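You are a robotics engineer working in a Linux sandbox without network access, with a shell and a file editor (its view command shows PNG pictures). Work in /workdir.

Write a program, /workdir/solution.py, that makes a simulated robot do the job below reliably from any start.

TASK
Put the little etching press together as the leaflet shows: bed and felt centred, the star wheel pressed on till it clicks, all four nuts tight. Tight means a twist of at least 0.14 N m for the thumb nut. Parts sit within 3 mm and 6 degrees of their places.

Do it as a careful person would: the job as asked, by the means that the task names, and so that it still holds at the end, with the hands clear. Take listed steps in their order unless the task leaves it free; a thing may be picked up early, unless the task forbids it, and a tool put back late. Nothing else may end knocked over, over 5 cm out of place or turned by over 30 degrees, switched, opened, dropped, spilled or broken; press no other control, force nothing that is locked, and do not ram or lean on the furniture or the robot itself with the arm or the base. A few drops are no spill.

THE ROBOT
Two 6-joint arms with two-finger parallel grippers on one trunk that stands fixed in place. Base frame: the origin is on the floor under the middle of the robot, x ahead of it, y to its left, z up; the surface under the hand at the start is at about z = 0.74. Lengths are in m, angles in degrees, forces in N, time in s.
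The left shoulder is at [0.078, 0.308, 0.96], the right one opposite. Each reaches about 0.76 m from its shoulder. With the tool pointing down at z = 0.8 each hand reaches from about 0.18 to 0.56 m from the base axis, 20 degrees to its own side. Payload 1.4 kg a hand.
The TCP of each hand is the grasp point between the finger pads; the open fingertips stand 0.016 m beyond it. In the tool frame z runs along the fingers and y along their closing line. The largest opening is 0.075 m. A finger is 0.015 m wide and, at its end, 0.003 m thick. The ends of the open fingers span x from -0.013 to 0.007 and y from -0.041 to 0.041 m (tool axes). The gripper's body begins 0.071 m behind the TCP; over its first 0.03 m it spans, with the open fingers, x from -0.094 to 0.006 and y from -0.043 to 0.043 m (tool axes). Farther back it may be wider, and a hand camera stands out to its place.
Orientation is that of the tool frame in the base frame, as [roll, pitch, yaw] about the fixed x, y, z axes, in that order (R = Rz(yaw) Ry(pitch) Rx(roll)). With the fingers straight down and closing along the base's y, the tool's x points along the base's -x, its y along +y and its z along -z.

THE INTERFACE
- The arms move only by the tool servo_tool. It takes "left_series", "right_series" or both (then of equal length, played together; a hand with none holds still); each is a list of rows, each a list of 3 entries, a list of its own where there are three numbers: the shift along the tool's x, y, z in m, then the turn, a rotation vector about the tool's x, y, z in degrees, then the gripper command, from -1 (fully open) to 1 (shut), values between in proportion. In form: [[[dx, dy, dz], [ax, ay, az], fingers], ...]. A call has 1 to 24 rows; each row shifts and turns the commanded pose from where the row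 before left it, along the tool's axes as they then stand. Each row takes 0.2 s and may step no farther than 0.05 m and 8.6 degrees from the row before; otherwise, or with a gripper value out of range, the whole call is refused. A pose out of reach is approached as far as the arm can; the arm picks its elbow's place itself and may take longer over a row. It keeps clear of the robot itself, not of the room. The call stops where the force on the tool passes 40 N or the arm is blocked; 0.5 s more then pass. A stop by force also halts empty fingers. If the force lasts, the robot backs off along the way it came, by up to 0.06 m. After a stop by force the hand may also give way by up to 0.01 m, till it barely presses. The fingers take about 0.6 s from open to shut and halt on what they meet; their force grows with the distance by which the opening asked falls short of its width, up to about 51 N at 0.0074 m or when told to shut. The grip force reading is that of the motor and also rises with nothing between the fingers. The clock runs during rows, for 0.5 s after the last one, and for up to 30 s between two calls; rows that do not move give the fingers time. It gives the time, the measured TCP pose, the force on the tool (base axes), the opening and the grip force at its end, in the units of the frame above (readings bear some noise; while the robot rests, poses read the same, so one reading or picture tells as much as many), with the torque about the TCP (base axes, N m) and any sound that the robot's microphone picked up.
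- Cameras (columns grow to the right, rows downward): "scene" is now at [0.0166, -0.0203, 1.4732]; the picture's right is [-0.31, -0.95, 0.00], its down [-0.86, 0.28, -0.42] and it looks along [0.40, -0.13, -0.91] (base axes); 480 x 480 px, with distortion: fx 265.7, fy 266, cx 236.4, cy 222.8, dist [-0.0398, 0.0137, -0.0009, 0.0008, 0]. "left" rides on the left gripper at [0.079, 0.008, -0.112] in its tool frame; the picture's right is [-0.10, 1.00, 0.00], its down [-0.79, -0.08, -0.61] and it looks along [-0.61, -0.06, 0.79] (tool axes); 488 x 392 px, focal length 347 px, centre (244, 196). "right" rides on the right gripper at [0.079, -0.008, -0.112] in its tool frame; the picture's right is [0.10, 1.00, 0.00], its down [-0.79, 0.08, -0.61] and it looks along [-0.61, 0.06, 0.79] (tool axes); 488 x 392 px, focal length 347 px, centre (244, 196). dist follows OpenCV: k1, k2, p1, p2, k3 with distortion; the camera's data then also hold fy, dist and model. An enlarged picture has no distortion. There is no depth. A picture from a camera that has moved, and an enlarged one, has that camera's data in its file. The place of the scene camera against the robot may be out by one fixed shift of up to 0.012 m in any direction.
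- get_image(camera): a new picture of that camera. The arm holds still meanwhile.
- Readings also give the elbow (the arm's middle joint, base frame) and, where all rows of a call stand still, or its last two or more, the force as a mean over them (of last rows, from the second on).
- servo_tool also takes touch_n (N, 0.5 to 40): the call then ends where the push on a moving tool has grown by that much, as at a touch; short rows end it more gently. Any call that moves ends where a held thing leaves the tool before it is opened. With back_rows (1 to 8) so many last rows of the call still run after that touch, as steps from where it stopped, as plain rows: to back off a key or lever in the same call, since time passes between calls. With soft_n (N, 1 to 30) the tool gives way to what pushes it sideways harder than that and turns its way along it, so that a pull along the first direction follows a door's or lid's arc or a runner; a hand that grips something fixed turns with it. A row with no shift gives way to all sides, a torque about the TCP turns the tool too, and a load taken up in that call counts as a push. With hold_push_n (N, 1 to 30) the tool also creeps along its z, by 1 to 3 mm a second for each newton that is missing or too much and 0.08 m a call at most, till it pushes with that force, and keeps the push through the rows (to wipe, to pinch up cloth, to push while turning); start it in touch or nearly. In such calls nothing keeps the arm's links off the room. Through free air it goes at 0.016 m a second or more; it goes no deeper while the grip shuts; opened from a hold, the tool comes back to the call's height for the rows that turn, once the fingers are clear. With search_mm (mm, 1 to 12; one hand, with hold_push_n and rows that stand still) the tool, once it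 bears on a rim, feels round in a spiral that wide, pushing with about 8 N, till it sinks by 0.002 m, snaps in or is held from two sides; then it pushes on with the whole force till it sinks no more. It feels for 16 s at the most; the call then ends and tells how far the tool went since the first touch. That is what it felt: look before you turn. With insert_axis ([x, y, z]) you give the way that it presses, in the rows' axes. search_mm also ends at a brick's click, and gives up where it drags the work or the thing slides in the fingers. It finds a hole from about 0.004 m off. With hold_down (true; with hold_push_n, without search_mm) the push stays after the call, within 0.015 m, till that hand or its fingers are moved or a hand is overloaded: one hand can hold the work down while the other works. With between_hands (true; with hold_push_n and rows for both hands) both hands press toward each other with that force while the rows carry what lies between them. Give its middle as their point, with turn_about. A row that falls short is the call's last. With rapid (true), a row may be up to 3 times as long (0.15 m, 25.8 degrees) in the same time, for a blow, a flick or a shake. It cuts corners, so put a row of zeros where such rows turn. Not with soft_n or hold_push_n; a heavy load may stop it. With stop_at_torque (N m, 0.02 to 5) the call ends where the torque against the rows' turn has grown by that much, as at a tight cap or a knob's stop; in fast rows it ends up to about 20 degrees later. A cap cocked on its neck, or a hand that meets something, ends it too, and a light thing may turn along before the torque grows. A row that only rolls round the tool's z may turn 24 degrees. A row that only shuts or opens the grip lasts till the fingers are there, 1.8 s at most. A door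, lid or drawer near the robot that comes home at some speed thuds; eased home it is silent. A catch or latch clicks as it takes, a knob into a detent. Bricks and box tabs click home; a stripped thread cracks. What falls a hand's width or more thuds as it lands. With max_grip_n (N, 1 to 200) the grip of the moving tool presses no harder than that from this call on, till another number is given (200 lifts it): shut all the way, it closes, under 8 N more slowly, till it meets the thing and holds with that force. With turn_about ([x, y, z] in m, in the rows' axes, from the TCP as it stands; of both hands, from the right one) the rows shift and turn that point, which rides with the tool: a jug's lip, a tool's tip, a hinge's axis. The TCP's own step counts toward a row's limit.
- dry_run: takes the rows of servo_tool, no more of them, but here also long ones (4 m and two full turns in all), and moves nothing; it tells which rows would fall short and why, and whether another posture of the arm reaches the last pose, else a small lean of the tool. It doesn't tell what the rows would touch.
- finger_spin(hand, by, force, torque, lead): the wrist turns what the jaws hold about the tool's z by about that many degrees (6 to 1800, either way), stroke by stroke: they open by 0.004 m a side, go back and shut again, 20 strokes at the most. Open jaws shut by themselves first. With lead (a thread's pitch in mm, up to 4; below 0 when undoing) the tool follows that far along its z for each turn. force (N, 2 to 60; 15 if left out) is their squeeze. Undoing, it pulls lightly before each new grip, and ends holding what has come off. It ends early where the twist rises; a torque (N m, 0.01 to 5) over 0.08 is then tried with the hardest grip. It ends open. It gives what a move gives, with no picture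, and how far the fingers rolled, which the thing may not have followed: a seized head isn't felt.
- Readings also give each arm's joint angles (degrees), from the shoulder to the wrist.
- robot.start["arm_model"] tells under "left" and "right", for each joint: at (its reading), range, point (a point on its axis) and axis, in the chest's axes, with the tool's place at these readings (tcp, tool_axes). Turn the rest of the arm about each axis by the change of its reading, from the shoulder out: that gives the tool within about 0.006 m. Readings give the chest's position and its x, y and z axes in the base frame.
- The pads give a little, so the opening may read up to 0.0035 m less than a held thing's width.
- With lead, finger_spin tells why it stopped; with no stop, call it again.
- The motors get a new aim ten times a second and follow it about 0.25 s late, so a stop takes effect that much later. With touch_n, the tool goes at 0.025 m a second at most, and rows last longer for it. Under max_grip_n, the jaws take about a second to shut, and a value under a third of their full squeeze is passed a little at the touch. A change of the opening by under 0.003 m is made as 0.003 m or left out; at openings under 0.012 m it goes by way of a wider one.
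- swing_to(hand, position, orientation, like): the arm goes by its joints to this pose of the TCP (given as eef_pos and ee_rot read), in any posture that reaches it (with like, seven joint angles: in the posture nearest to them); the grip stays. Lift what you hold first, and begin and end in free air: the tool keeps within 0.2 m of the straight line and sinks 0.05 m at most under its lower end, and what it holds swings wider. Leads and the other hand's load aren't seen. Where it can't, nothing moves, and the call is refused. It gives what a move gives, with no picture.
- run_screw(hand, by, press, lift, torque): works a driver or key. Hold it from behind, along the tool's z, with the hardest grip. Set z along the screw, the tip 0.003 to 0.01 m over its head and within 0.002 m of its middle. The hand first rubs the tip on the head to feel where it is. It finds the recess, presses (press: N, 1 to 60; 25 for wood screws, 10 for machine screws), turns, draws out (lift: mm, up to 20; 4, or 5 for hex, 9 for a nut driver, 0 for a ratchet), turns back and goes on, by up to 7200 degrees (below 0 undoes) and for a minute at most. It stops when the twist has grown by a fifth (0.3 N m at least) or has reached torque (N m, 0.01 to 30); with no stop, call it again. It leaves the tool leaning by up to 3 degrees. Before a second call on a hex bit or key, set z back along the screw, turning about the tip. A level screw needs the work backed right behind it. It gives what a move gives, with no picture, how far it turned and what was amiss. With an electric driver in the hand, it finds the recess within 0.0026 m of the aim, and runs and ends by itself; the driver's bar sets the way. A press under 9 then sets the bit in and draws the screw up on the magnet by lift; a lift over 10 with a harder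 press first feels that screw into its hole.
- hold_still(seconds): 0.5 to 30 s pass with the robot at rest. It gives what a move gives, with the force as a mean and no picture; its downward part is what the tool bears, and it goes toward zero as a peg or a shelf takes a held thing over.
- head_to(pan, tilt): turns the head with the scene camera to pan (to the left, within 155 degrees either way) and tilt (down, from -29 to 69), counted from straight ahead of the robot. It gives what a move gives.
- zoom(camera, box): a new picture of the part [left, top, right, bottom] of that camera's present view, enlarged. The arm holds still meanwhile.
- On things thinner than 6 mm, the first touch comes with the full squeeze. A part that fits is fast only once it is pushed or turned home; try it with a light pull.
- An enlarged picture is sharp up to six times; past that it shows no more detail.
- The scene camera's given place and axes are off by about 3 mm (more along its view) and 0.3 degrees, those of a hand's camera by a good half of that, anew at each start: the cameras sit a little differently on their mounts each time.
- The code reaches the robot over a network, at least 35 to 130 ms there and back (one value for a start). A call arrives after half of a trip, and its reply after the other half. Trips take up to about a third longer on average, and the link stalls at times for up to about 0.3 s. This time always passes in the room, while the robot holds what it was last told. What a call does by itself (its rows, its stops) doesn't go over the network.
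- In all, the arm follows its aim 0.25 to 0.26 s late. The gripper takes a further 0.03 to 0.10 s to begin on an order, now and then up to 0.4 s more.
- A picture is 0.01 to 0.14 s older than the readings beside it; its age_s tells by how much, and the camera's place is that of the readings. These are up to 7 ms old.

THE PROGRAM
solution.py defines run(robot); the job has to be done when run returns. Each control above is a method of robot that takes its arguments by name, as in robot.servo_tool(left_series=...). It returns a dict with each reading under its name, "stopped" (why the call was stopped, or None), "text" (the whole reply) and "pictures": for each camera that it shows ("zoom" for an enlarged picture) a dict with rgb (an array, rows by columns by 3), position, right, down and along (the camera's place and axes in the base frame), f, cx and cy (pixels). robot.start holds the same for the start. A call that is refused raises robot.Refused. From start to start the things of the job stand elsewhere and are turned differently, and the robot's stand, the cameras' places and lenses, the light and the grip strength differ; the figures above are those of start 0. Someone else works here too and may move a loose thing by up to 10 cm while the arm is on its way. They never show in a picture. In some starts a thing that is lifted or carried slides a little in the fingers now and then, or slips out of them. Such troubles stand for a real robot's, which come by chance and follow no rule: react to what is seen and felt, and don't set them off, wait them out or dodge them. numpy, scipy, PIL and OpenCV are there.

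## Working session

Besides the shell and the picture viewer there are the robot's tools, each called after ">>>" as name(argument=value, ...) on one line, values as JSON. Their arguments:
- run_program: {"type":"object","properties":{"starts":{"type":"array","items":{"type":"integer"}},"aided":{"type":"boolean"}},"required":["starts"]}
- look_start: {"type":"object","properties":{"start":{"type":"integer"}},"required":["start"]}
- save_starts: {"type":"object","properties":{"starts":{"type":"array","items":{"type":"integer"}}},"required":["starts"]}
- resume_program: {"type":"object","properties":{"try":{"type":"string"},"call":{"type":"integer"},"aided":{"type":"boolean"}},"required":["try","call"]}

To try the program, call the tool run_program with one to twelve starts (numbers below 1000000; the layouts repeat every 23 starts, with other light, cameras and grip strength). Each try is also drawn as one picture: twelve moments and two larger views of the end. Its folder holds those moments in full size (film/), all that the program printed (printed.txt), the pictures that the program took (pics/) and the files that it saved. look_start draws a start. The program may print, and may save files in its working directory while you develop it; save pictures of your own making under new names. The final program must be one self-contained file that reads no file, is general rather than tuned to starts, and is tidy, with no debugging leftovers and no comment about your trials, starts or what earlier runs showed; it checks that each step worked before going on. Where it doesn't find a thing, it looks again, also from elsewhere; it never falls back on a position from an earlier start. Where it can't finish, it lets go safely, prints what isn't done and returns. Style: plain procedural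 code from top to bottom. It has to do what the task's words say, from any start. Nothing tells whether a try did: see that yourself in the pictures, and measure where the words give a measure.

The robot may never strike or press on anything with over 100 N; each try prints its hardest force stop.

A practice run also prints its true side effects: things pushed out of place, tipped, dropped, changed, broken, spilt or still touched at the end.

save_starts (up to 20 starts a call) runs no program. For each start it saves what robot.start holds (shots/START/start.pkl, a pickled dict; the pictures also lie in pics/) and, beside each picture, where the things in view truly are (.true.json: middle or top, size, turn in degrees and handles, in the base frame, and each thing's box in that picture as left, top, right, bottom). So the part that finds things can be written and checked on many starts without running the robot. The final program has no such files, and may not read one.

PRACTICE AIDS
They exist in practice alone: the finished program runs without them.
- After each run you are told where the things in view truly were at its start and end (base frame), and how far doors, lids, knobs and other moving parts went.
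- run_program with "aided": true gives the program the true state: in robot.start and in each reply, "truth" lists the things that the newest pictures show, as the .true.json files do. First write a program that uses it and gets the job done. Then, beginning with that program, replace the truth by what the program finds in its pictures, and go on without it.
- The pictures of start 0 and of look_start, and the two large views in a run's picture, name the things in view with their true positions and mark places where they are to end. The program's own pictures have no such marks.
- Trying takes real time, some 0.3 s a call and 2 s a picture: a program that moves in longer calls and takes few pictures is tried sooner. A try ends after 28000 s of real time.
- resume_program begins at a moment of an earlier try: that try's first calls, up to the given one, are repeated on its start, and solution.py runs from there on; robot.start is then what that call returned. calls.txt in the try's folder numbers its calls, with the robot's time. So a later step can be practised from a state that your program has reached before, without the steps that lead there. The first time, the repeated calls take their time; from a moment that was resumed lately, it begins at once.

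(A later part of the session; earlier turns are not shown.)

```bash
cd /workdir; cat src/40_filter.py src/60_motion.py
```

```text
# ---------------------------------------------------------------- what is known, and how well

world = Record(robot=None, cov=np.zeros((0, 0)), bodies=[], parts=[], fixtures=[], boards=[], arms=[], scene=None,
               base=None, table=None)

USUAL_LOAD = np.array([0, 9, 5, 0.4, 0, 0])
PLAY = np.array([0.17, 0.06, 0.04, 0.05, 0.1, 0.08])
WANDER = np.array([0.05, 0.07, 0.07, 0.1, 0.1, 0.1])


def claim(sigmas):
    """Add unknowns with these standard deviations to the filter and return their indices."""
    count = len(world.cov)
    world.cov = np.pad(world.cov, (0, len(sigmas)))
    world.cov[count:, count:] = np.diag(np.square(sigmas))
    return slice(count, count + len(sigmas))


def six(mm, degrees):
    """Standard deviations of a pose; each argument is one number, or a pair for level and upright."""
    return np.concatenate([np.broadcast_to(v, 2)[[0, 0, 1]] for v in (mm, degrees)]).astype(float)


def add_body(T, sigmas, on=None, **more):
    """A rigid body with pose T in the frame of what it is on: an arm, another body or (None) the room."""
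    body = Record(T=T, on=on, slot=claim(sigmas), **more)
    world.bodies.append(body)
    return body


def is_arm(thing):
    return hasattr(thing, 'side')


def error_terms(arm, u, play):
    """A joint is off by a constant, by its sag, by its play and by a wandering rest: the four factors."""
    return np.stack([1 + 0 * u, gravity_load(arm, u) - USUAL_LOAD, play + 0 * u, 1 + 0 * u], axis=-2)


def joint_error(arm, u, play=0):
    return (error_terms(arm, u, play) * arm.error).sum(-2)


def true_joints(arm):
    return arm.read + joint_error(arm, arm.read, arm.play)


def where(thing):
    """The pose of a body, or of an arm's tool, in the room."""
    if thing is None:
        return np.eye(4)
    return thing.tool if is_arm(thing) else where(thing.on) @ thing.T


def both(R):
    return np.kron(np.eye(2), R[:3, :3])


def lever(offset):
    """How a point at an offset shifts and turns with a nudge."""
    L = np.eye(6)
    L[:3, 3:] = np.cross(np.eye(3), offset).T * RAD
    return L


def sway(thing, point):
    """How a point riding on a thing shifts and turns with each unknown of the filter."""
    J = np.zeros((6, len(world.cov)))
    if thing is None:
        return J
    if is_arm(thing):
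        frames = links(thing, true_joints(thing))
        axes = [T[:3, :3] @ axis for T, axis in zip(frames, JOINT_AXES)]
        screws = np.array([np.r_[np.cross(a, point - spot(T)) * RAD, a] for T, a in zip(frames, axes)]).T
        J[:, thing.slot] = np.hstack([screws * term for term in error_terms(thing, thing.read, thing.play)])
        return J
    J[:, thing.slot] = lever(point - spot(where(thing))) @ both(where(thing.on))
    return J + sway(thing.on, point)


def absorb(H, information, pull):
    """Kalman update with a measurement of H @ unknowns, given by its information matrix and vector."""
    cross = world.cov @ H.T
    gain = cross @ np.linalg.inv(np.eye(len(H)) + information @ H @ cross)
    change = gain @ pull
    world.cov = world.cov - gain @ information @ cross.T
    world.cov = (world.cov + world.cov.T) / 2
    for body in world.bodies:
        body.T = nudge(body.T, change[body.slot])
    for arm in world.arms:
        arm.error += change[arm.slot].reshape(4, 6)
        arm.tool = forward(arm, true_joints(arm))


def spread(body, sigmas):
    """The covariance of a body's pose if it shifts, and turns about its middle or the fingers, by sigmas."""
    pivot = PINCH if is_arm(body.on) else spot(body.T, (body.shape.low + body.shape.high) / 2)
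    L = lever(spot(body.T) - pivot) * sigmas
    return L @ L.T


def assume(body, T, sigmas):
    """Take it as measured that a body has the pose T on what it is on."""
    information = np.linalg.inv(spread(body, sigmas))
    absorb(np.eye(len(world.cov))[body.slot], information, information @ between(body.T, T))


def loosen(body, sigmas):
    """Allow for the body having moved."""
    world.cov[body.slot, body.slot] += spread(body, sigmas)


def unsettle(arm):
    """Allow for the joints having given way, unread, to a new load."""
    rest = slice(arm.slot.stop - 6, arm.slot.stop)
    world.cov[rest, rest] += np.diag(WANDER ** 2)


def attach(body, holder):
    """From now on the body rides on holder."""
    T = where(body)
    F = both(where(holder)).T @ (sway(body, spot(T)) - sway(holder, spot(T)))
    rows = F @ world.cov
    rows[:, body.slot] = rows @ F.T
    world.cov[body.slot, :], world.cov[:, body.slot] = rows, rows.T
    body.T, body.on = inverse(where(holder)) @ T, holder


def restart(body, T, sigmas, holder=None):
    """Forget where a body was, and begin anew from a pose in the room."""
    world.cov[body.slot, :] = world.cov[:, body.slot] = 0
    body.T, body.on = inverse(where(holder)) @ T, holder
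    loosen(body, sigmas)


def note_joints(arm, u):
    """Follow the arm to new joint readings."""
    change = u - arm.read
    play = np.clip(arm.play + change / PLAY, -1, 1)
    keep = np.exp(-np.abs(change).max() / 25)
    rest = slice(arm.slot.stop - 6, arm.slot.stop)
    world.cov[rest, :] *= keep
    world.cov[:, rest] *= keep
    world.cov[rest, rest] += np.diag((1 - keep ** 2) * WANDER ** 2 + (0.15 * PLAY * (play - arm.play)) ** 2)
    arm.error[3] *= keep
    arm.read, arm.play = u, play
    arm.tool = forward(arm, true_joints(arm))


def tool_reading(reply, arm):
    T = shift(np.array(reply[arm.name + '_eef_pos']) * 1000)
    T[:3, :3] = Rotation.from_euler('xyz', reply[arm.name + '_ee_rot'], degrees=True).as_matrix()
    return T


def camera_reading(picture):
    U, _, V = np.linalg.svd(np.c_[picture['right'], picture['down'], picture['along']])
    return frame(np.array(picture['position']) * 1000, *(U @ V).T)


def add_camera(name, picture, T, sigmas, on=None):
    height, width = picture['rgb'].shape[:2]
    return add_body(T, sigmas, on, name=name, given=T, size=np.array([width, height]), f=picture['f'],
                    centre=np.array([picture['cx'], picture['cy']]), barrel=picture.get('dist', [0, 0])[:2])


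def wake(robot):
    """Set up the arms and cameras from the first readings."""
    world.robot = robot
    pictures = robot.start['pictures']
    world.scene = add_camera('scene', pictures['scene'], camera_reading(pictures['scene']), six(7, 0.4))
    for name, side in (('left', 1), ('right', -1)):
        sigmas = np.r_[2, 2.5, 2, 3, 1.5, 2.5, 0, 0.25, 0.25, 0.3, 0.3, 0.3, 0.04 + 0 * PLAY, WANDER]
        arm = Record(name=name, side=side, slot=claim(sigmas), error=np.zeros((4, 6)), play=np.zeros(6), load=None,
                     opening=robot.start[name + '_opening'] * 1000, fingers=-1.0, force=np.zeros(3))
        arm.error[2] = -PLAY
        arm.aim = tool_reading(robot.start, arm)
        arm.read = solve(arm, arm.aim)
        arm.tool = arm.aim
        arm.camera = add_camera(name, pictures[name], inverse(arm.aim) @ camera_reading(pictures[name]),
                                six(1.5, 0.25), arm)
        world.arms.append(arm)


# ---------------------------------------------------------------- room to move

TRUNK = make_shape([box(-80, 110, -560, 560, 700, 900), box(0, 145, -170, 170, 700, 920), rod(900 * Z, 1500 * Z, 55)]
                   + [rod([60, 300 * s, low], [60, 300 * s, high], radius)
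                      for s in SIGNS for low, high, radius in ((760, 880, 102), (880, 1010, 72))], 50)


def other(arm):
    return world.arms[arm is world.arms[0]]


def carried(arm):
    """The part in a hand, with all that is mounted on it."""
    return [part for part in world.parts if arm.load and arm.load in (part, part.on)]


def obstacles(arm, without=()):
    """The shapes and poses of all that an arm has to keep clear of, but for the table."""
    bodies = [part for part in world.parts if part.found and part not in carried(arm)] + world.boards + world.fixtures
    things = [(body.shape, where(body)) for body in bodies if body not in without]
    second = other(arm)
    things += [(gripper_shape(round(second.opening)), second.tool)] + limbs(second, true_joints(second))
    return things + [(TRUNK, np.eye(4))]


def apart(shape, poses, second, T, most):
    """How far a shape at each of the poses is from a second shape at T, up to most."""
    result = np.full(len(poses), float(most))
    M = inverse(T) @ poses
    centres = spot(M, (shape.low + shape.high) / 2)
    outside = np.maximum(second.low - centres, centres - second.high).clip(0)
    near = np.flatnonzero(norm(outside) < norm(shape.high - shape.low) / 2 + most)
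    for batch in np.array_split(near, len(near) // 200 + 1) if len(near) else ():
        result[batch] = np.minimum(gap(second, apply(M[batch], shape.corners), most).min(1),
                                   gap(shape, apply(inverse(M[batch]), second.probes), most).min(1))
    return result


def clearance(shape, poses, things, most=15):
    """How far a shape at each of the poses is from the table and from the things, up to most."""
    result = np.minimum(apply(poses, shape.corners)[..., 2].min(1) - TABLE, most)
    for second, T in things:
        alive = np.flatnonzero(result > -3)
        result[alive] = np.minimum(result[alive], apart(shape, poses[alive], second, T, most))
    return result


def leeway(arm, tools):
    """How many degrees the joints keep from their ends at these poses of the tool."""
    u = solve(arm, tools)
    read = u - arm.error[0]
    bend = np.minimum(u, read)[..., 2] - STRAIGHT
    return np.minimum(np.minimum(read - LOWEST, HIGHEST - read).min(-1), (bend - 10) / 2)


def room_along(arm, joints, most=25, with_load=True):
    """The clearance of the gripper, of what it holds and of the wrist at each of the joint angles."""
    tools, things = forward(arm, joints), obstacles(arm)
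    room = clearance(gripper_shape(round(max(arm.opening, opening_of(arm.fingers)))), tools, things, most)
    if arm.load and with_load:
        room = np.minimum(room, clearance(arm.load.shape, tools @ arm.load.T, things, most))
    for shape, poses in limbs(arm, joints)[1:]:
        room = np.minimum(room, clearance(shape, poses, things[-5:-1], most))
    return room


def joint_line(arm, a, b):
    """Joint angles from a to b in steps that each fit a row."""
    travel = norm(np.diff(spot(forward(arm, np.linspace(a, b, 7))), axis=0)).max() * 6
    count = int(max(travel / 22, np.abs(b - a)[[0, 4, 5]].sum() / 7.5, np.abs(b - a).max() / 7.5)) + 1
    return np.linspace(a, b, count + 1)[1:]


def raised(arm, tool, height):
    """Joint angles for about this pose but higher up, leaning outward and drawn in as far as that needs."""
    out = unit((spot(tool) - SHOULDER * [1, arm.side, 1]) * [1, 1, 0])
    options = np.array([nudge(tool, np.r_[height * Z - back * out, np.cross(out, Z) * lean])
                        for back, lean in sorted(itertools.product((0, 15, 30, 60, 90), (0, 6, 12, 20, 30)), key=sum)])
    good = np.flatnonzero(leeway(arm, options) > 3)
    return solve(arm, options[good[0]]) if len(good) else None


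def route(arm, goal):
    """Joint angles along a free way from where the arm is to a pose of the tool."""
    start, end = true_joints(arm), solve(arm, goal)
    wanted = min(22.0, max(6.0, 0.4 * norm(spot(goal) - spot(arm.tool))))
    at_ends = room_along(arm, np.array([start, end])) - 0.5

    def shortfall(vias):
        stops = [start] + [via for via in vias if via is not None] + [end]
        joints = np.concatenate([joint_line(arm, a, b) for a, b in zip(stops, stops[1:])])
        tips = spot(forward(arm, joints))
        needed = np.minimum(wanted, np.minimum(at_ends[0] + 0.3 * norm(tips - spot(arm.tool)),
                                               at_ends[1] + 0.3 * norm(tips - spot(goal))))
        room = room_along(arm, joints)
        return (needed - room).max() + 100 * (room.min() < min(1, at_ends.min())), joints

    top = max(spot(arm.tool)[2], spot(goal)[2])
    plans = [[]] + [[raised(arm, T, up + level * (top - spot(T)[2])) for T in (arm.tool, goal)]
                    for up, level in ((30, 0), (30, 1), (70, 1), (120, 1), (170, 1))]
    dice = np.random.default_rng(0)
    for _ in range(30):
        ups = [raised(arm, T, dice.uniform(20, 170)) for T in (arm.tool, goal)]
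        middle = (start + end) / 2 + dice.normal(size=6) * [12, 12, 12, 12, 12, 20] - [0, 20, 0, 0, 0, 0]
        plans.append([ups[0], middle.clip(LOWEST + 8, HIGHEST - 8), ups[1]])
    best = (np.inf, None)
    for vias in plans:
        best = min(best, shortfall(vias), key=lambda tried: tried[0])
        if best[0] <= 0:
            break
    if best[0] > 10:
        raise Trouble(f'no free way for the {arm.name} arm')
    return best[1]


# ---------------------------------------------------------------- moving

STICTION = np.array([0.17, 0.3, 0.25, 0.5, 0.5, 0.3])


def opening_of(fingers):
    return (1 - fingers) / 2 * WIDEST


def note_reply(reply):
    for arm in world.arms:
        note_joints(arm, solve(arm, tool_reading(reply, arm)))
        arm.opening = reply[arm.name + '_opening'] * 1000
        arm.force = np.array(reply.get(arm.name + '_mean force', reply[arm.name + '_force']))
        arm.torque = np.array(reply[arm.name + '_torque'])
    return reply


def row_between(A, B, fingers):
    step = between(np.eye(4), inverse(A) @ B)
    return [(step[:3] / 1000).tolist(), step[3:].tolist(), float(fingers)]


def nearest_on(path, T):
    """The pose along a path that is nearest to T."""
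    shares = np.linspace(0, 1, 21)[:, None]
    poses = np.concatenate([nudge(A, between(A, B) * shares) for A, B in zip(path, path[1:])])
    return poses[norm(between(poses, T)).argmin()]


def servo(aims, **options):
    """Send arms (aims holds pairs of an arm and poses, as the robot reads them) on; say if they were stopped."""
    for first in range(0, len(aims[0][1]), 24):
        paths = [(arm, [arm.aim] + list(poses[first:first + 24])) for arm, poses in aims]
        series = {arm.name + '_series': [row_between(A, B, arm.fingers) for A, B in zip(path, path[1:])]
                  for arm, path in paths}
        reply = world.robot.servo_tool(**series, **options)
        stopped = reply['stopped'] or ('fell short' if 'short' in reply['text'] else None)
        for arm, path in paths:
            if not stopped and len(path) > 5:
                for u in solve(arm, np.array(path[1:-3])) + arm.read - solve(arm, arm.aim):
                    note_joints(arm, u)
            if stopped and "row's line" in stopped:
                arm.aim = nearest_on(path, tool_reading(reply, arm))
            else:
                arm.aim = tool_reading(reply, arm) if stopped or 'hold_push_n' in options else path[-1]
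        world.reply = note_reply(reply)
        for arm, _ in paths:
            if arm.load and arm.load is not world.base and arm.opening < arm.gripped - 6:
                lose_load(arm)
        if stopped:
            return stopped
    return None


def lose_load(arm):
    """Note that the part has slipped out of the fingers."""
    part, arm.load = arm.load, None
    restart(part, where(part), six(30, 30))
    part.found = False
    raise Trouble(f'the {part.kind} slipped out of the {arm.name} hand')


def aims_for(arm, joints):
    """The poses to send so that the joints truly come to these angles."""
    play = np.clip(arm.play + (joints[-1] - joints[max(0, len(joints) - 4)]) / PLAY, -1, 1) if len(joints) > 1 else \
        np.clip(arm.play + (joints[-1] - true_joints(arm)) / PLAY, -1, 1)
    return forward(arm, joints - joint_error(arm, joints, play))


def in_rows(arm, poses):
    """The poses with as many in between as the size of a row calls for."""
    result = [arm.aim]
    for T in poses:
        A, step = result[-1], between(result[-1], T)
        count = int(max(norm(step[:3]) / 45, norm(step[3:]) / 8.4)) + 1
        result += list(nudge(A, step * np.arange(1, count + 1)[:, None] / count))
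    return result[1:]


def travel(arm, goal):
    """Bring the tool to a pose by a free way."""
    for _ in range(3):
        poses = in_rows(arm, aims_for(arm, route(arm, goal)))
        stopped = servo([(arm, poses + poses[-1:])])
        if not stopped:
            arm.aim = nudge(arm.aim, 0.3 * between(arm.aim, forward(arm, arm.read)))
            return
    raise Trouble(f'the {arm.name} arm was held up: {stopped}')


def line_of(arm, goal, step):
    """The poses to send for a straight move to goal; they keep the present lead of the aim over the arm."""
    way = between(arm.tool, goal)
    count = int(max(norm(way[:3]) / step, norm(way[3:]) / min(step, 6))) + 1
    joints = solve(arm, nudge(arm.tool, way * np.arange(1, count + 1)[:, None] / count))
    return in_rows(arm, nudge(aims_for(arm, joints), between(forward(arm, arm.read), arm.aim)))


def slide(arm, goal, step=10.0, **options):
    """Move the tool straight to a pose, by so many mm a row; say if it was stopped."""
    poses = line_of(arm, goal, step)
    return servo([(arm, poses + poses[-1:])], **options)


def steer(arm, goal, within=0.8, tries=2):
    """Make small moves until the tool is at a pose, as far as the joint readings can tell."""
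    for _ in range(tries):
        miss = between(arm.tool, goal)
        if norm(miss[:3]) < within and norm(miss[3:]) < 2 * within:
            break
        slide(arm, goal)


def plan_run_up(arm, goal, out):
    """How to come to a pose from a direction so that each joint takes up its friction and play the same way each time."""
    back = solve(arm, shift(10 * out) @ goal) - solve(arm, goal)
    sides = np.where(back < 0, -1, 1)
    return Record(back=sides * np.maximum(np.abs(back), 3 * STICTION + 2 * PLAY), lead=-sides * STICTION, count=0)


def arrive(arm, goal, run_up):
    """Back off and come to a pose, learning how far the joints trail their aims; return by how many mm it is missed."""
    joints = solve(arm, goal) + run_up.back * np.array([1, 1, 0.7, 0.45, 0.25, 0.1, 0, 0])[:, None]
    readings = joints - joint_error(arm, joints, -np.sign(run_up.back))
    servo([(arm, in_rows(arm, forward(arm, readings + run_up.lead)))])
    run_up.count += 1
    run_up.lead += (solve(arm, arm.aim) - arm.read - run_up.lead) / min(run_up.count, 2)
    return norm(between(arm.tool, goal)[:2])


def set_fingers(arm, opening, **options):
    arm.fingers = float(np.clip(1 - 2 * opening / WIDEST, -1, 1))
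    return servo([(arm, [arm.aim])], **options)


def pointing(heading, pitch=0.0):
    """The tool pointing down with its camera behind it, then leaning ahead by pitch and turned to a heading."""
    return turn(Z, heading) @ turn(Y, 180 - np.asarray(pitch))


def park(arm):
    """Take an arm out of the way, to its own side."""
    goal = shift([200, 500 * arm.side, 1010]) @ pointing(40 * arm.side, 10)
    if norm(spot(arm.tool) - spot(goal)) > 30:
        travel(arm, goal)
```

```bash
cd /workdir; cat src/75_skills.py src/85_seat.py src/87_fasten.py dev/x_go.py dev/aid.py
```

```text
# ---------------------------------------------------------------- taking and letting go

SQUEEZE = dict(felt=6, nut=25)


def lifted(T, height):
    return shift(height * Z) @ T


def use(arm):
    """Get the other arm out of the way."""
    if not other(arm).load:
        park(other(arm))


def hover_above(arm, tool, opening):
    """The lowest pose over a pose of the tool that keeps well clear of everything."""
    poses = shift(np.arange(20, 176, 5)[:, None] * Z) @ tool
    room = np.where(leeway(arm, poses) > 1, clearance(gripper_shape(round(opening)), poses, obstacles(arm), 12), -9)
    return poses[room.argmax()]


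def opening_for(arm, tool, width):
    """How wide to open at a pose of the tool, so as to be about as far from the part as from what is next to it."""
    openings = np.minimum(width + np.array([6, 8, 11, 14, 18]), WIDEST).round().astype(int)
    things = obstacles(arm)
    rooms = [min(apart(gripper_shape(w), tool[None], shape, T, 9)[0] for shape, T in things) for w in openings]
    return openings[np.argmax(rooms)]


def reach_for(part, pick):
    """Bring the open fingers round a part; False if it is not where it was expected."""
    arm, planned = pick.arm, where(part)

    def target():
        return (where(part) if part is world.base else nearest_twin(part.kind, where(part), planned)) @ pick.hold

    use(arm)
    opening = opening_for(arm, target(), pick.span)
    set_fingers(arm, opening)
    travel(arm, hover_above(arm, target(), opening))
    if part is not world.base:
        loosen(part, six((2, 1), (1, 2)))
    if not look(arm.camera, [part]):
        part.found = False
        return False
    if not alike(part.kind, where(part), planned, 14, 12) or leeway(arm, target()) < 0:
        return False
    poses = shift(np.arange(8, spot(arm.tool)[2] - spot(target())[2] + 9, 2.)[:, None] * Z) @ target()
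    room = clearance(gripper_shape(round(pick.width - 4)), poses, [(part.shape, where(part))], 5)
    over = 8 + 2 * (np.flatnonzero(room < 4).max(initial=-1) + 1)
    run_up = plan_run_up(arm, target(), Z)
    slide(arm, lifted(target(), over + 14))
    arrive(arm, lifted(target(), over + 4), run_up)
    look(arm.camera, [part])
    for _ in range(3):
        if arrive(arm, lifted(target(), over - 2), run_up) < 1:
            break
    blocked = slide(arm, target(), 3, touch_n=4)
    if blocked and spot(arm.tool)[2] - spot(target())[2] > 3:
        slide(arm, lifted(arm.tool, over))
        loosen(part, six((3, 1), (2, 5)))
        return False
    if not blocked:
        steer(arm, target(), 1.8, 1)
    pick.closing = (target() @ inverse(pick.hold) @ pick.square)[:3, 1]
    pick.middle = spot(target() @ inverse(pick.hold) @ pick.square, PINCH)
    return True


def grip(part, pick):
    """Take hold of a part; False if that did not work."""
    arm = pick.arm
    if not reach_for(part, pick):
        return False
    opening = arm.opening
    set_fingers(arm, 0, max_grip_n=SQUEEZE.get(part.kind, 200))
    if not -7 < arm.opening - pick.width < 3:
        set_fingers(arm, opening)
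        slide(arm, hover_above(arm, arm.tool, opening))
        loosen(part, six((5, 1), (3, 10)))
        return False
    attach(part, arm)
    arm.load, arm.width, arm.gripped = part, pick.width, arm.opening
    if part is not world.base:
        middle = spot(inverse(arm.tool), pick.middle)
        part.T = shift(middle * [1, 0, 1]) @ turn(swing(arm.tool[:3, :3].T @ pick.closing, Y)) @ shift(-middle) @ part.T
    loosen(part, np.array([0.8, 1.2, 0.8, 2, 2, 2]))
    return True


def let_go(arm, onto, spare=8):
    """Open the fingers a little; the part stays on the base or (None) in the room."""
    part, arm.load = arm.load, None
    attach(part, onto)
    loosen(part, six(1.5, 2))
    set_fingers(arm, min(arm.width + spare, WIDEST))


def withdraw(arm, height=30):
    """Take the open fingers straight up until they are well clear."""
    slide(arm, hover_above(arm, lifted(arm.tool, height - 20), arm.opening), 8)


def take(part, pick):
    """Grip a part, lift it and see how it sits in the fingers; False if that did not work."""
    if not grip(part, pick):
        return False
    slide(pick.arm, lifted(pick.arm.tool, 30), 6)
    unsettle(pick.arm)
    look(pick.arm.camera, [part])
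    return True


def put_down(arm, T):
    """Set the load down on the table or a board, at about the pose T."""
    part = arm.load
    travel(arm, lifted(T, 25) @ inverse(part.T))
    look(arm.camera, [part])
    T = nearest_twin(part.kind, T, where(part))
    slide(arm, lifted(T, 8) @ inverse(part.T))
    slide(arm, lifted(arm.tool, -18), 3, touch_n=3)
    let_go(arm, None)
    withdraw(arm)
    restart(part, lying(part.kind, where(part))[0], six((4, 2), (2, 6)))
    part.found = bool(look(arm.camera, [part]))


def shunned_by_base():
    """The room round the base, as shapes and poses, in which nothing is to be put down."""
    return [(make_shape([box(-135, 135, -125, 85, 0, 150)], 50), where(world.base))]


def set_aside(part, shunned, B):
    """Move a loose part to a free place from which it can best be taken to the base at B."""
    places = free_places(part, shunned)
    onward = onward_costs(part, places, B)
    for pick in detour_picks(part, places, onward)[:8]:
        if place_plan(pick.arm, part, pick.square, pick.width, places, onward):
            return take(part, pick) and put_away(pick.arm, places, onward)
    raise Trouble(f'no way to take the {part.kind}')


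def put_away(arm, places, onward):
    plan = place_plan(arm, arm.load, inverse(arm.load.T), arm.width, places, onward)
    if not plan:
        raise Trouble(f'no place for the {arm.load.kind}')
    put_down(arm, plan.T)
    return True


# ---------------------------------------------------------------- bringing parts to their seats

def seat_miss(part, seat):
    """The step from where a part is to its seat, in the base's axes."""
    T = inverse(where(world.base)) @ where(part)
    miss = between(nearest_twin(part.kind, T, seat), seat)
    if part.kind in ROLLERS + ('nut', 'wheel'):
        miss[5 if part.kind == 'nut' else 4] = 0
    return miss


def height_over(part, seat):
    return -seat_miss(part, seat)[:3] @ way_out(part.kind)


def off_line(part, seat):
    """How far a part is to the side of the line along which it goes to its seat."""
    return norm(np.cross(seat_miss(part, seat)[:3], way_out(part.kind)))


def over_seat(arm, seat, height):
    """The pose of the tool that holds its load so far out from a seat."""
    return where(world.base) @ shift(height * way_out(arm.load.kind)) @ seat @ inverse(arm.load.T)


def measure(part, seat, cameras):
    """Look at a part, its seat and the press around that; say whether the part was seen."""
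    points = np.concatenate([apply(T, part.shape.corners) for T in (where(part), where(world.base) @ seat)])
    near = [other_part for other_part in mounted() if other_part is not part and other_part.kind in ('cheek', 'drive', 'bridge')]
    return any([part in look(camera, [world.base] + near + [part], points, 25) for camera in cameras])


def best_view(arm, part):
    """A free pose of the tool from which its camera sees most of a part."""
    points, views = apply(where(part), part.shape.probes), []
    for aside, pitch in itertools.product((0, -45, 45), (-20, 5, 30)):
        try:
            tool = vantage(arm, points.mean(0), 200 + part.shape.radius, aside, pitch)
        except Trouble:
            continue
        seen = in_sight(points, spot(tool @ arm.camera.T), [(shape, T, 0.5) for shape, T in obstacles(arm, [part])])
        views.append((seen.mean() - norm(spot(tool) - points.mean(0)) / 2000, tool))
    return max(views, key=lambda view: view[0])[1] if views else None


def second_look(arm, part, seat):
    """Have an empty hand look at a part and its seat from the side; say whether the part was seen."""
    tool = best_view(arm, part)
    if tool is None:
        return False
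    travel(arm, tool)
    seen = measure(part, seat, [arm.camera])
    park(arm)
    return seen


def line_up(arm, seat, run_up, aside):
    """Bring the load, by sight, to just outside the press on its line to a seat, or so far aside of that."""
    part, height = arm.load, ENTRY[arm.load.kind] + 3.5
    if not run_up.count:
        arrive(arm, over_seat(arm, seat, height + 6), run_up)
        measure(part, seat, [arm.camera, world.scene])
    for attempt in range(5):
        arrive(arm, over_seat(arm, aside @ seat, height), run_up)
        if not attempt:
            measure(part, seat, [arm.camera, world.scene])
        if off_line(part, aside @ seat) < 0.6 + 0.15 * attempt and abs(height_over(part, seat) - height) < 2.5:
            return


def push_in(arm, push, **options):
    """Push the load toward its seat with a force."""
    axis = arm.tool[:3, :3].T @ where(world.base)[:3, :3] @ -way_out(arm.load.kind)
    return servo([(arm, [arm.aim] * 10)], hold_push_n=push, insert_axis=axis.tolist(), **options)


def after_contact(arm, seat):
    """See how far out from its seat the load is, now that it may have been pushed about."""
    unsettle(arm)
    loosen(arm.load, six(0.3, 0.5))
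    measure(arm.load, seat, [arm.camera, world.scene])
    return height_over(arm.load, seat)


def lower(arm, plan, aside, searching):
    """Move the load on until it is near enough to its seat to be let go; False if it gets stuck."""
    entry, last = ENTRY[arm.load.kind], plan.drop or -2.5
    inside = max(entry - 13, last)
    stopped = slide(arm, over_seat(arm, aside @ plan.seat, inside), 1.6, touch_n=4)
    if not stopped and inside > last:
        stopped = slide(arm, over_seat(arm, plan.seat, last), 5, touch_n=12)
    reached = np.inf
    while (height := after_contact(arm, plan.seat)) > plan.drop + (2 if stopped else 3.5):
        if height > reached - 2:
            return False
        reached = height
        if stopped and height > entry - 5:
            if not searching:
                return False
            push_in(arm, 8, search_mm=7)
        stopped = slide(arm, over_seat(arm, plan.seat, last), 3, touch_n=12)
    return True


def insert(arm, plan):
    """Bring the load into its seat."""
    part, entry, out = arm.load, ENTRY[arm.load.kind], way_out(arm.load.kind)
    travel(arm, over_seat(arm, plan.seat, entry + 18))
    measure(part, plan.seat, [arm.camera])
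    run_up = plan_run_up(arm, arm.tool, where(world.base)[:3, :3] @ out)
    asides = np.r_[np.zeros((3, 3)), circle(0 * Z, out, 1.3, 5)[0][[0, 2, 4, 1, 3]], np.zeros((2, 3))]
    for attempt, aside in enumerate(shift(asides)):
        if attempt:
            slide(arm, over_seat(arm, plan.seat, entry + 10), 5)
            unsettle(arm)
            run_up.count = 0
        if attempt in (2, 8):
            second_look(other(arm), part, plan.seat)
        line_up(arm, plan.seat, run_up, aside)
        if lower(arm, plan, aside, attempt > 7):
            return
    raise Trouble(f'the {part.kind} does not go in')


def release(arm, plan, number):
    """Let go of a part at its seat and check that it sits there."""
    part = arm.load
    let_go(arm, world.base)
    withdraw(arm)
    if part.kind == 'nut':
        plan.seat = shift(height_over(part, plan.seat) * Z) @ plan.seat
    restart(part, where(world.base) @ plan.seat, six(1.5, 2), world.base)
    seen = measure(part, plan.seat, [arm.camera, world.scene]) or second_look(arm, part, plan.seat)
    miss = seat_miss(part, plan.seat)
    if not seen or norm(miss[:3]) > 2.5 or norm(miss[3:]) > 4:
        raise Trouble(f'the {part.kind} does not sit right')
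    part.seated, part.number = True, number


def fetch(kind, number):
    """Take a loose part of a kind such that it can go to a seat; return the arm and the plan, or None for now."""
    loose = [part for part in loose_parts() if part.kind == kind]
    options = [(pick, part) for part in loose for pick in direct_picks(part, number, where(part))[:4]]
    for pick, part in sorted(options, key=lambda option: option[0].cost):
        if seat_plan(pick.arm, part, number, pick.square, pick.width):
            if not take(part, pick):
                return None
            plan = seat_plan(pick.arm, part, number, inverse(part.T), pick.width)
            if plan:
                return pick.arm, plan
            places = free_places(part, shunned_by_base())
            put_away(pick.arm, places, onward_costs(part, places, where(world.base)))
            return None
    set_aside(loose[0], shunned_by_base(), where(world.base))


def advance(kind):
    """Do the next thing that brings a part of a kind nearer to its seat."""
    find_missing()
    number = open_seats(kind)[0]
    fetched = fetch(kind, number)
    if fetched:
        insert(*fetched)
        if kind == 'wheel':
            press_home(*fetched)
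        if kind == 'nut':
            start_thread(fetched[0])
        release(*fetched, number)
        if kind == 'nut':
            screw(mounted()[-1] if False else [p for p in parts_of('nut') if p.number == number][0], 0.5)


# ---------------------------------------------------------------- the wheel and the nuts

NUT_WIDTH = 23.2


def press_home(arm, plan):
    """Push the wheel along its shaft until it clicks."""
    for push in (12, 18, 24, 30):
        push_in(arm, push)
        clicked = 'click' in world.reply['text']
        after_contact(arm, plan.seat)
        if clicked:
            return
    raise Trouble('the wheel does not click')


def follow(arm, tools, lead=np.zeros(6), **options):
    """Let the fingers obey, then take the tool through poses, with a lead for the arm's lag."""
    poses = in_rows(arm, nudge(aims_for(arm, solve(arm, tools)), lead))
    return servo([(arm, [arm.aim] + poses + poses[-1:])], **options)


def start_thread(arm):
    """Turn the nut in the hand onto its rod, as far as the wrist goes."""
    B = where(world.base)
    tools = lifted(B, -1.5) @ about_rod(inverse(B) @ arm.tool, np.arange(1, 25) * 7.5)
    free = (leeway(arm, tools) > 2) & (room_along(arm, solve(arm, tools), 3, False) > 1)
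    follow(arm, tools[:max(np.r_[free, False].argmin(), 4)], between(forward(arm, arm.read), arm.aim))


def stroke_for(nut):
    """The arm and the poses of its tool, in the base's frame, for the best stroke on a nut that is right down."""
    way, B, found = ways('nut', nut.number), where(world.base), []
    for arm, angle in itertools.product(world.arms, (60, 90, 120)):
        costs = work_cost(arm, 'nut', B, way.tools, angle) + grasps('nut').costs[way.index] + 400 / angle
        for i in cheapest(costs, 25):
            tools = about_rod(way.tools[i], np.arange(0, angle + 1, 7.5))
            room = room_cost(B @ tools[::2], np.full(len(tools[::2]), NUT_WIDTH + 2), obstacles(arm, [nut]), [12 * Z]).max()
            found.append((costs[i] + room, arm, tools))
    cost, arm, tools = min(found, key=lambda stroke: stroke[0], default=(np.inf, None, None))
    if cost == np.inf:
        raise Trouble('no way to turn a nut')
    return arm, tools


def screw(nut, down_to):
    """Turn a nut stroke by stroke until it is down to a height over its seat, or tight."""
    arm, stroke = stroke_for(nut)
    seat, opening, lead = SEATS['nut'][nut.number], NUT_WIDTH + 9, np.zeros(6)

    def tools():
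        return lifted(where(world.base), height_over(nut, seat)) @ stroke

    use(arm)
    set_fingers(arm, opening)
    travel(arm, hover_above(arm, tools()[0], opening))
    measure(nut, seat, [arm.camera])
    steer(arm, lifted(tools()[0], 15), 1.2)
    slide(arm, tools()[0], 4, touch_n=6)
    for count in range(60):
        steer(arm, tools()[0], 1.5, 1)
        lead = between(forward(arm, arm.read), arm.aim)
        arm.fingers = 1.0
        stopped = follow(arm, tools(), lead, max_grip_n=15, stop_at_torque=0.3)
        log('stroke', count, stopped and 'STOP', arm.torque, arm.force, f'open {arm.opening:.1f}', between(arm.tool, tools()[-1]).round(1), f'h {height_over(nut, seat):.2f}')
        arm.fingers = 1 - 2 * opening / WIDEST
        done = norm(between(tools()[0], arm.tool)[3:])
        follow(arm, tools()[:int(done / 7.5) + 1][::-1], lead)
        loosen(nut, six((0.1, 0.6), (0.3, 10)))
        measure(nut, seat, [arm.camera])
        if stopped or height_over(nut, seat) < down_to:
            break
    withdraw(arm)
import traceback
def run(robot):
    if not restore(robot):
        wake(Spy(robot));get_ready();log(world.red,[spot(b.T) for b in world.boards],[p.kind for p in missing()]);save()
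    if not mounted(): place_base();save('base')
    for kind in SEATS:
        if kind==open('/workdir/dev/stop.txt').read().strip(): break
        for _ in range(8):
            if not open_seats(kind): break
            advance(kind);save(kind)
    else:
        for _ in range(2):
            for nut in parts_of('nut'): screw(nut,-9)
    for arm in world.arms: park(arm)
import pickle,time,os,sys
np.set_printoptions(precision=2,suppress=True,linewidth=200)
NAMES={'press base':'base','side cheek':'cheek','guide roller':'guide','long drive roller':'drive','star wheel':'wheel','press bed':'bed','press felt':'felt','black top roller':'top','pressure block':'block','bridge bar':'bridge','thumb nut':'nut'}
def draw(view,shape,T,things=(),k=1.0,img=None,col=(255,0,255)):
    if img is None: img=cv2.resize(view.rgb,None,fx=k,fy=k,interpolation=cv2.INTER_CUBIC)
    for u,v in edge_samples(shape,T,view,where(view.camera),things).uv*k-0.5: cv2.circle(img,(int(u*16),int(v*16)),8,col,-1,cv2.LINE_AA,4)
    return img
def sheet(ims,f,cols=2):
    h=max(i.shape[0] for i in ims);w=max(i.shape[1] for i in ims);M=np.zeros((h*((len(ims)+cols-1)//cols),w*cols,3),np.uint8)
    for k,i in enumerate(ims): M[k//cols*h:k//cols*h+i.shape[0],k%cols*w:k%cols*w+i.shape[1]]=i
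    cv2.imwrite(f,M[...,::-1])

# ---- development logging
world.shots=[];world.calls=0
def log(*a):
    print(f"[{world.calls} t{world.now:.0f}]",*a,flush=True)
world.now=0;world.truth={}
class Spy:
    def __init__(s,r): s.r=r;s.start=r.start;s.Refused=r.Refused
    def __getattr__(s,n):
        def f(**k):
            r=getattr(s.r,n)(**k);world.calls+=1;world.now=r.get('time',world.now)
            for t in r.get('truth') or []: world.truth[t['name'],t.get('id',tuple(np.round(t['centre'],2)))]=t
            if r.get('truth'): world.newest=r['truth']
            if r.get('stopped'): log('  STOP',n,r['stopped'].split('; the commanded')[0].replace('the force on the tool changed by as much as was asked','touch'))
            keys=('right joints allow','left joints allow','time:','left_','right_','chest','head pan','stopped')
            extra=[l for l in r['text'].split('\n') if l.strip() and not l.startswith(keys)]
            if n!='zoom' and extra: log('  TEXT',n,' | '.join(extra)[:400])
            return r
        return f
def snap(view,name,parts=None,k=None):
    img=None;k=k or 1.0
    img=cv2.resize(view.rgb,None,fx=k,fy=k,interpolation=cv2.INTER_CUBIC)
    for p in parts or [p for p in world.parts if p.found]:
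        if (apply(inverse(where(view.camera))@where(p),p.shape.corners)[:,2]>20).all(): draw(view,p.shape,where(p),screens(p,view),k,img)
    cv2.putText(img,name,(4,16),0,.55,(255,255,0),2)
    cv2.imwrite(f'v_{world.calls:04d}_{name.replace(" ","_")}.jpg',img[...,::-1],[1,88])
def off_truth(p):
    c=spot(where(p),(p.shape.low+p.shape.high)/2);ts=[t for t in getattr(world,'newest',[]) if NAMES.get(t['name'])==p.kind]
    if not ts: return ''
    return min((c-np.array(t['centre'])*1000 for t in ts),key=norm).round(1)
if 'sight' in globals() and __name__!='off' and 'lib' not in sys.modules:
    _sight=sight
    def sight(part,view,*a,**k):
        before=where(part);ok=_sight(part,view,*a,**k);f=part.last
        log('   see',view.camera.name,part.kind,ok,f'{f.score:.2f} n{f.amount:.0f}',f's{f.surprise:.1f} {f.step.round(1)}' if f.score else '',off_truth(part))
        return ok
    _look=look
    def look(camera,parts,*a,**k):
        r=_look(camera,parts,*a,**k);snap(world.view,camera.name+' '+parts[-1].kind,parts);return r
    _slide=slide
    def slide(arm,goal,*a,**k):
        r=_slide(arm,goal,*a,**k);log('   slide',arm.name,'miss',between(arm.tool,goal).round(1),'F',arm.force);return r

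class Pk(pickle.Pickler):
    def persistent_id(s,o):
        if o is Record: return 'R'
        if isinstance(o,Spy): return 'robot'
        if o is getattr(world,'view',0) or o is getattr(world,'overview',0): return 'none'
        for k,v in SHAPES.items():
            if o is v: return k
    def reducer_override(s,o):
        if isinstance(o,Record): return (Record,(),o.__dict__)
        return NotImplemented
class Up(pickle.Unpickler):
    def persistent_load(s,k): return Record if k=='R' else None if k in('robot','none') else SHAPES[k]
def save(name=''):
    with open(f'ck_{world.calls:04d}.pkl','wb') as f: Pk(f).dump(world.__dict__)
    log('checkpoint',name)
def restore(robot):
    if not os.path.exists('/workdir/dev/resume.txt') or robot.start['time']==0: return False
    t,n=open('/workdir/dev/resume.txt').read().split()
    world.__dict__.update(Up(open(f'/workdir/runs/{t}/ck_{int(n):04d}.pkl','rb')).load());world.robot=Spy(robot);world.calls0=world.calls
    log('restored',robot.start['time']);return True
def traced(name,show=None):
    f=globals()[name]
    def g(*a,**k):
        t0=time.process_time();r=f(*a,**k)
        log(name,show(r,*a,**k) if show else r,f'cpu{time.process_time()-t0:.0f}' if time.process_time()-t0>3 else '');return r
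    globals()[name]=g
def P6(T): return between(np.eye(4),T).round(0)
if 'sight' in globals() and __name__!='off' and 'lib' not in sys.modules:
    traced('better_stances',lambda r,*k:f'{[P6(T)[[0,1,5]] for T in r[:2]]}')
    traced('grip',lambda r,p,c:f'{p.kind} {c.arm.name} {r} cost {c.cost:.1f} open {c.arm.opening:.1f} hold {P6(c.hold)} lean {angle_between(c.arm.tool[:3,2],-Z):.0f}')
    traced('lower',lambda r,a,p,*k:f'{r} drop {p.drop} miss {seat_miss(a.load,p.seat).round(1)}')
    traced('line_up',lambda r,a,s,*h:f'miss {seat_miss(a.load,s).round(1)}')
    traced('together',lambda r,A,H,p,*k:f'n {len(p)} {r} '+str([(between(a.tool,p[-1]@h).round(1),a.force) for a,h in zip(A,H)]))
    traced('haul',lambda r,c,p:f'miss {between(where(world.base),p[-1]).round(1)}')
    traced('put_down',lambda r,a,T:f'{P6(T)}')
    traced('release',lambda r,a,p,n:f'{n} '+str([(q.kind,seat_miss(q,SEATS[q.kind][q.number]).round(1)) for q in mounted()][-1:]))
    traced('push_in',lambda r,a,*k,**kk:f'{r and r[:60]} {k} F {a.force} T {a.torque} miss {seat_miss(a.load,world.seat_now).round(1)}')
    traced('measure',lambda r,p,s,c:(setattr(world,'seat_now',s),f'{r} {p.kind} miss {seat_miss(p,s).round(1)} in hand {P6(p.T) if is_arm(p.on) else ""}')[1])
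    traced('arrive',lambda r,a,g,u:f'{between(a.tool,g).round(1)} lead {u.lead}')
    _nr=note_reply;world.wrench=[]
    def note_reply(reply):
        r=_nr(reply)
        world.wrench.append((world.calls,bool(reply['stopped']),[(solve(a,a.aim),a.read.copy(),a.force,a.torque) for a in world.arms]))
        return r
```

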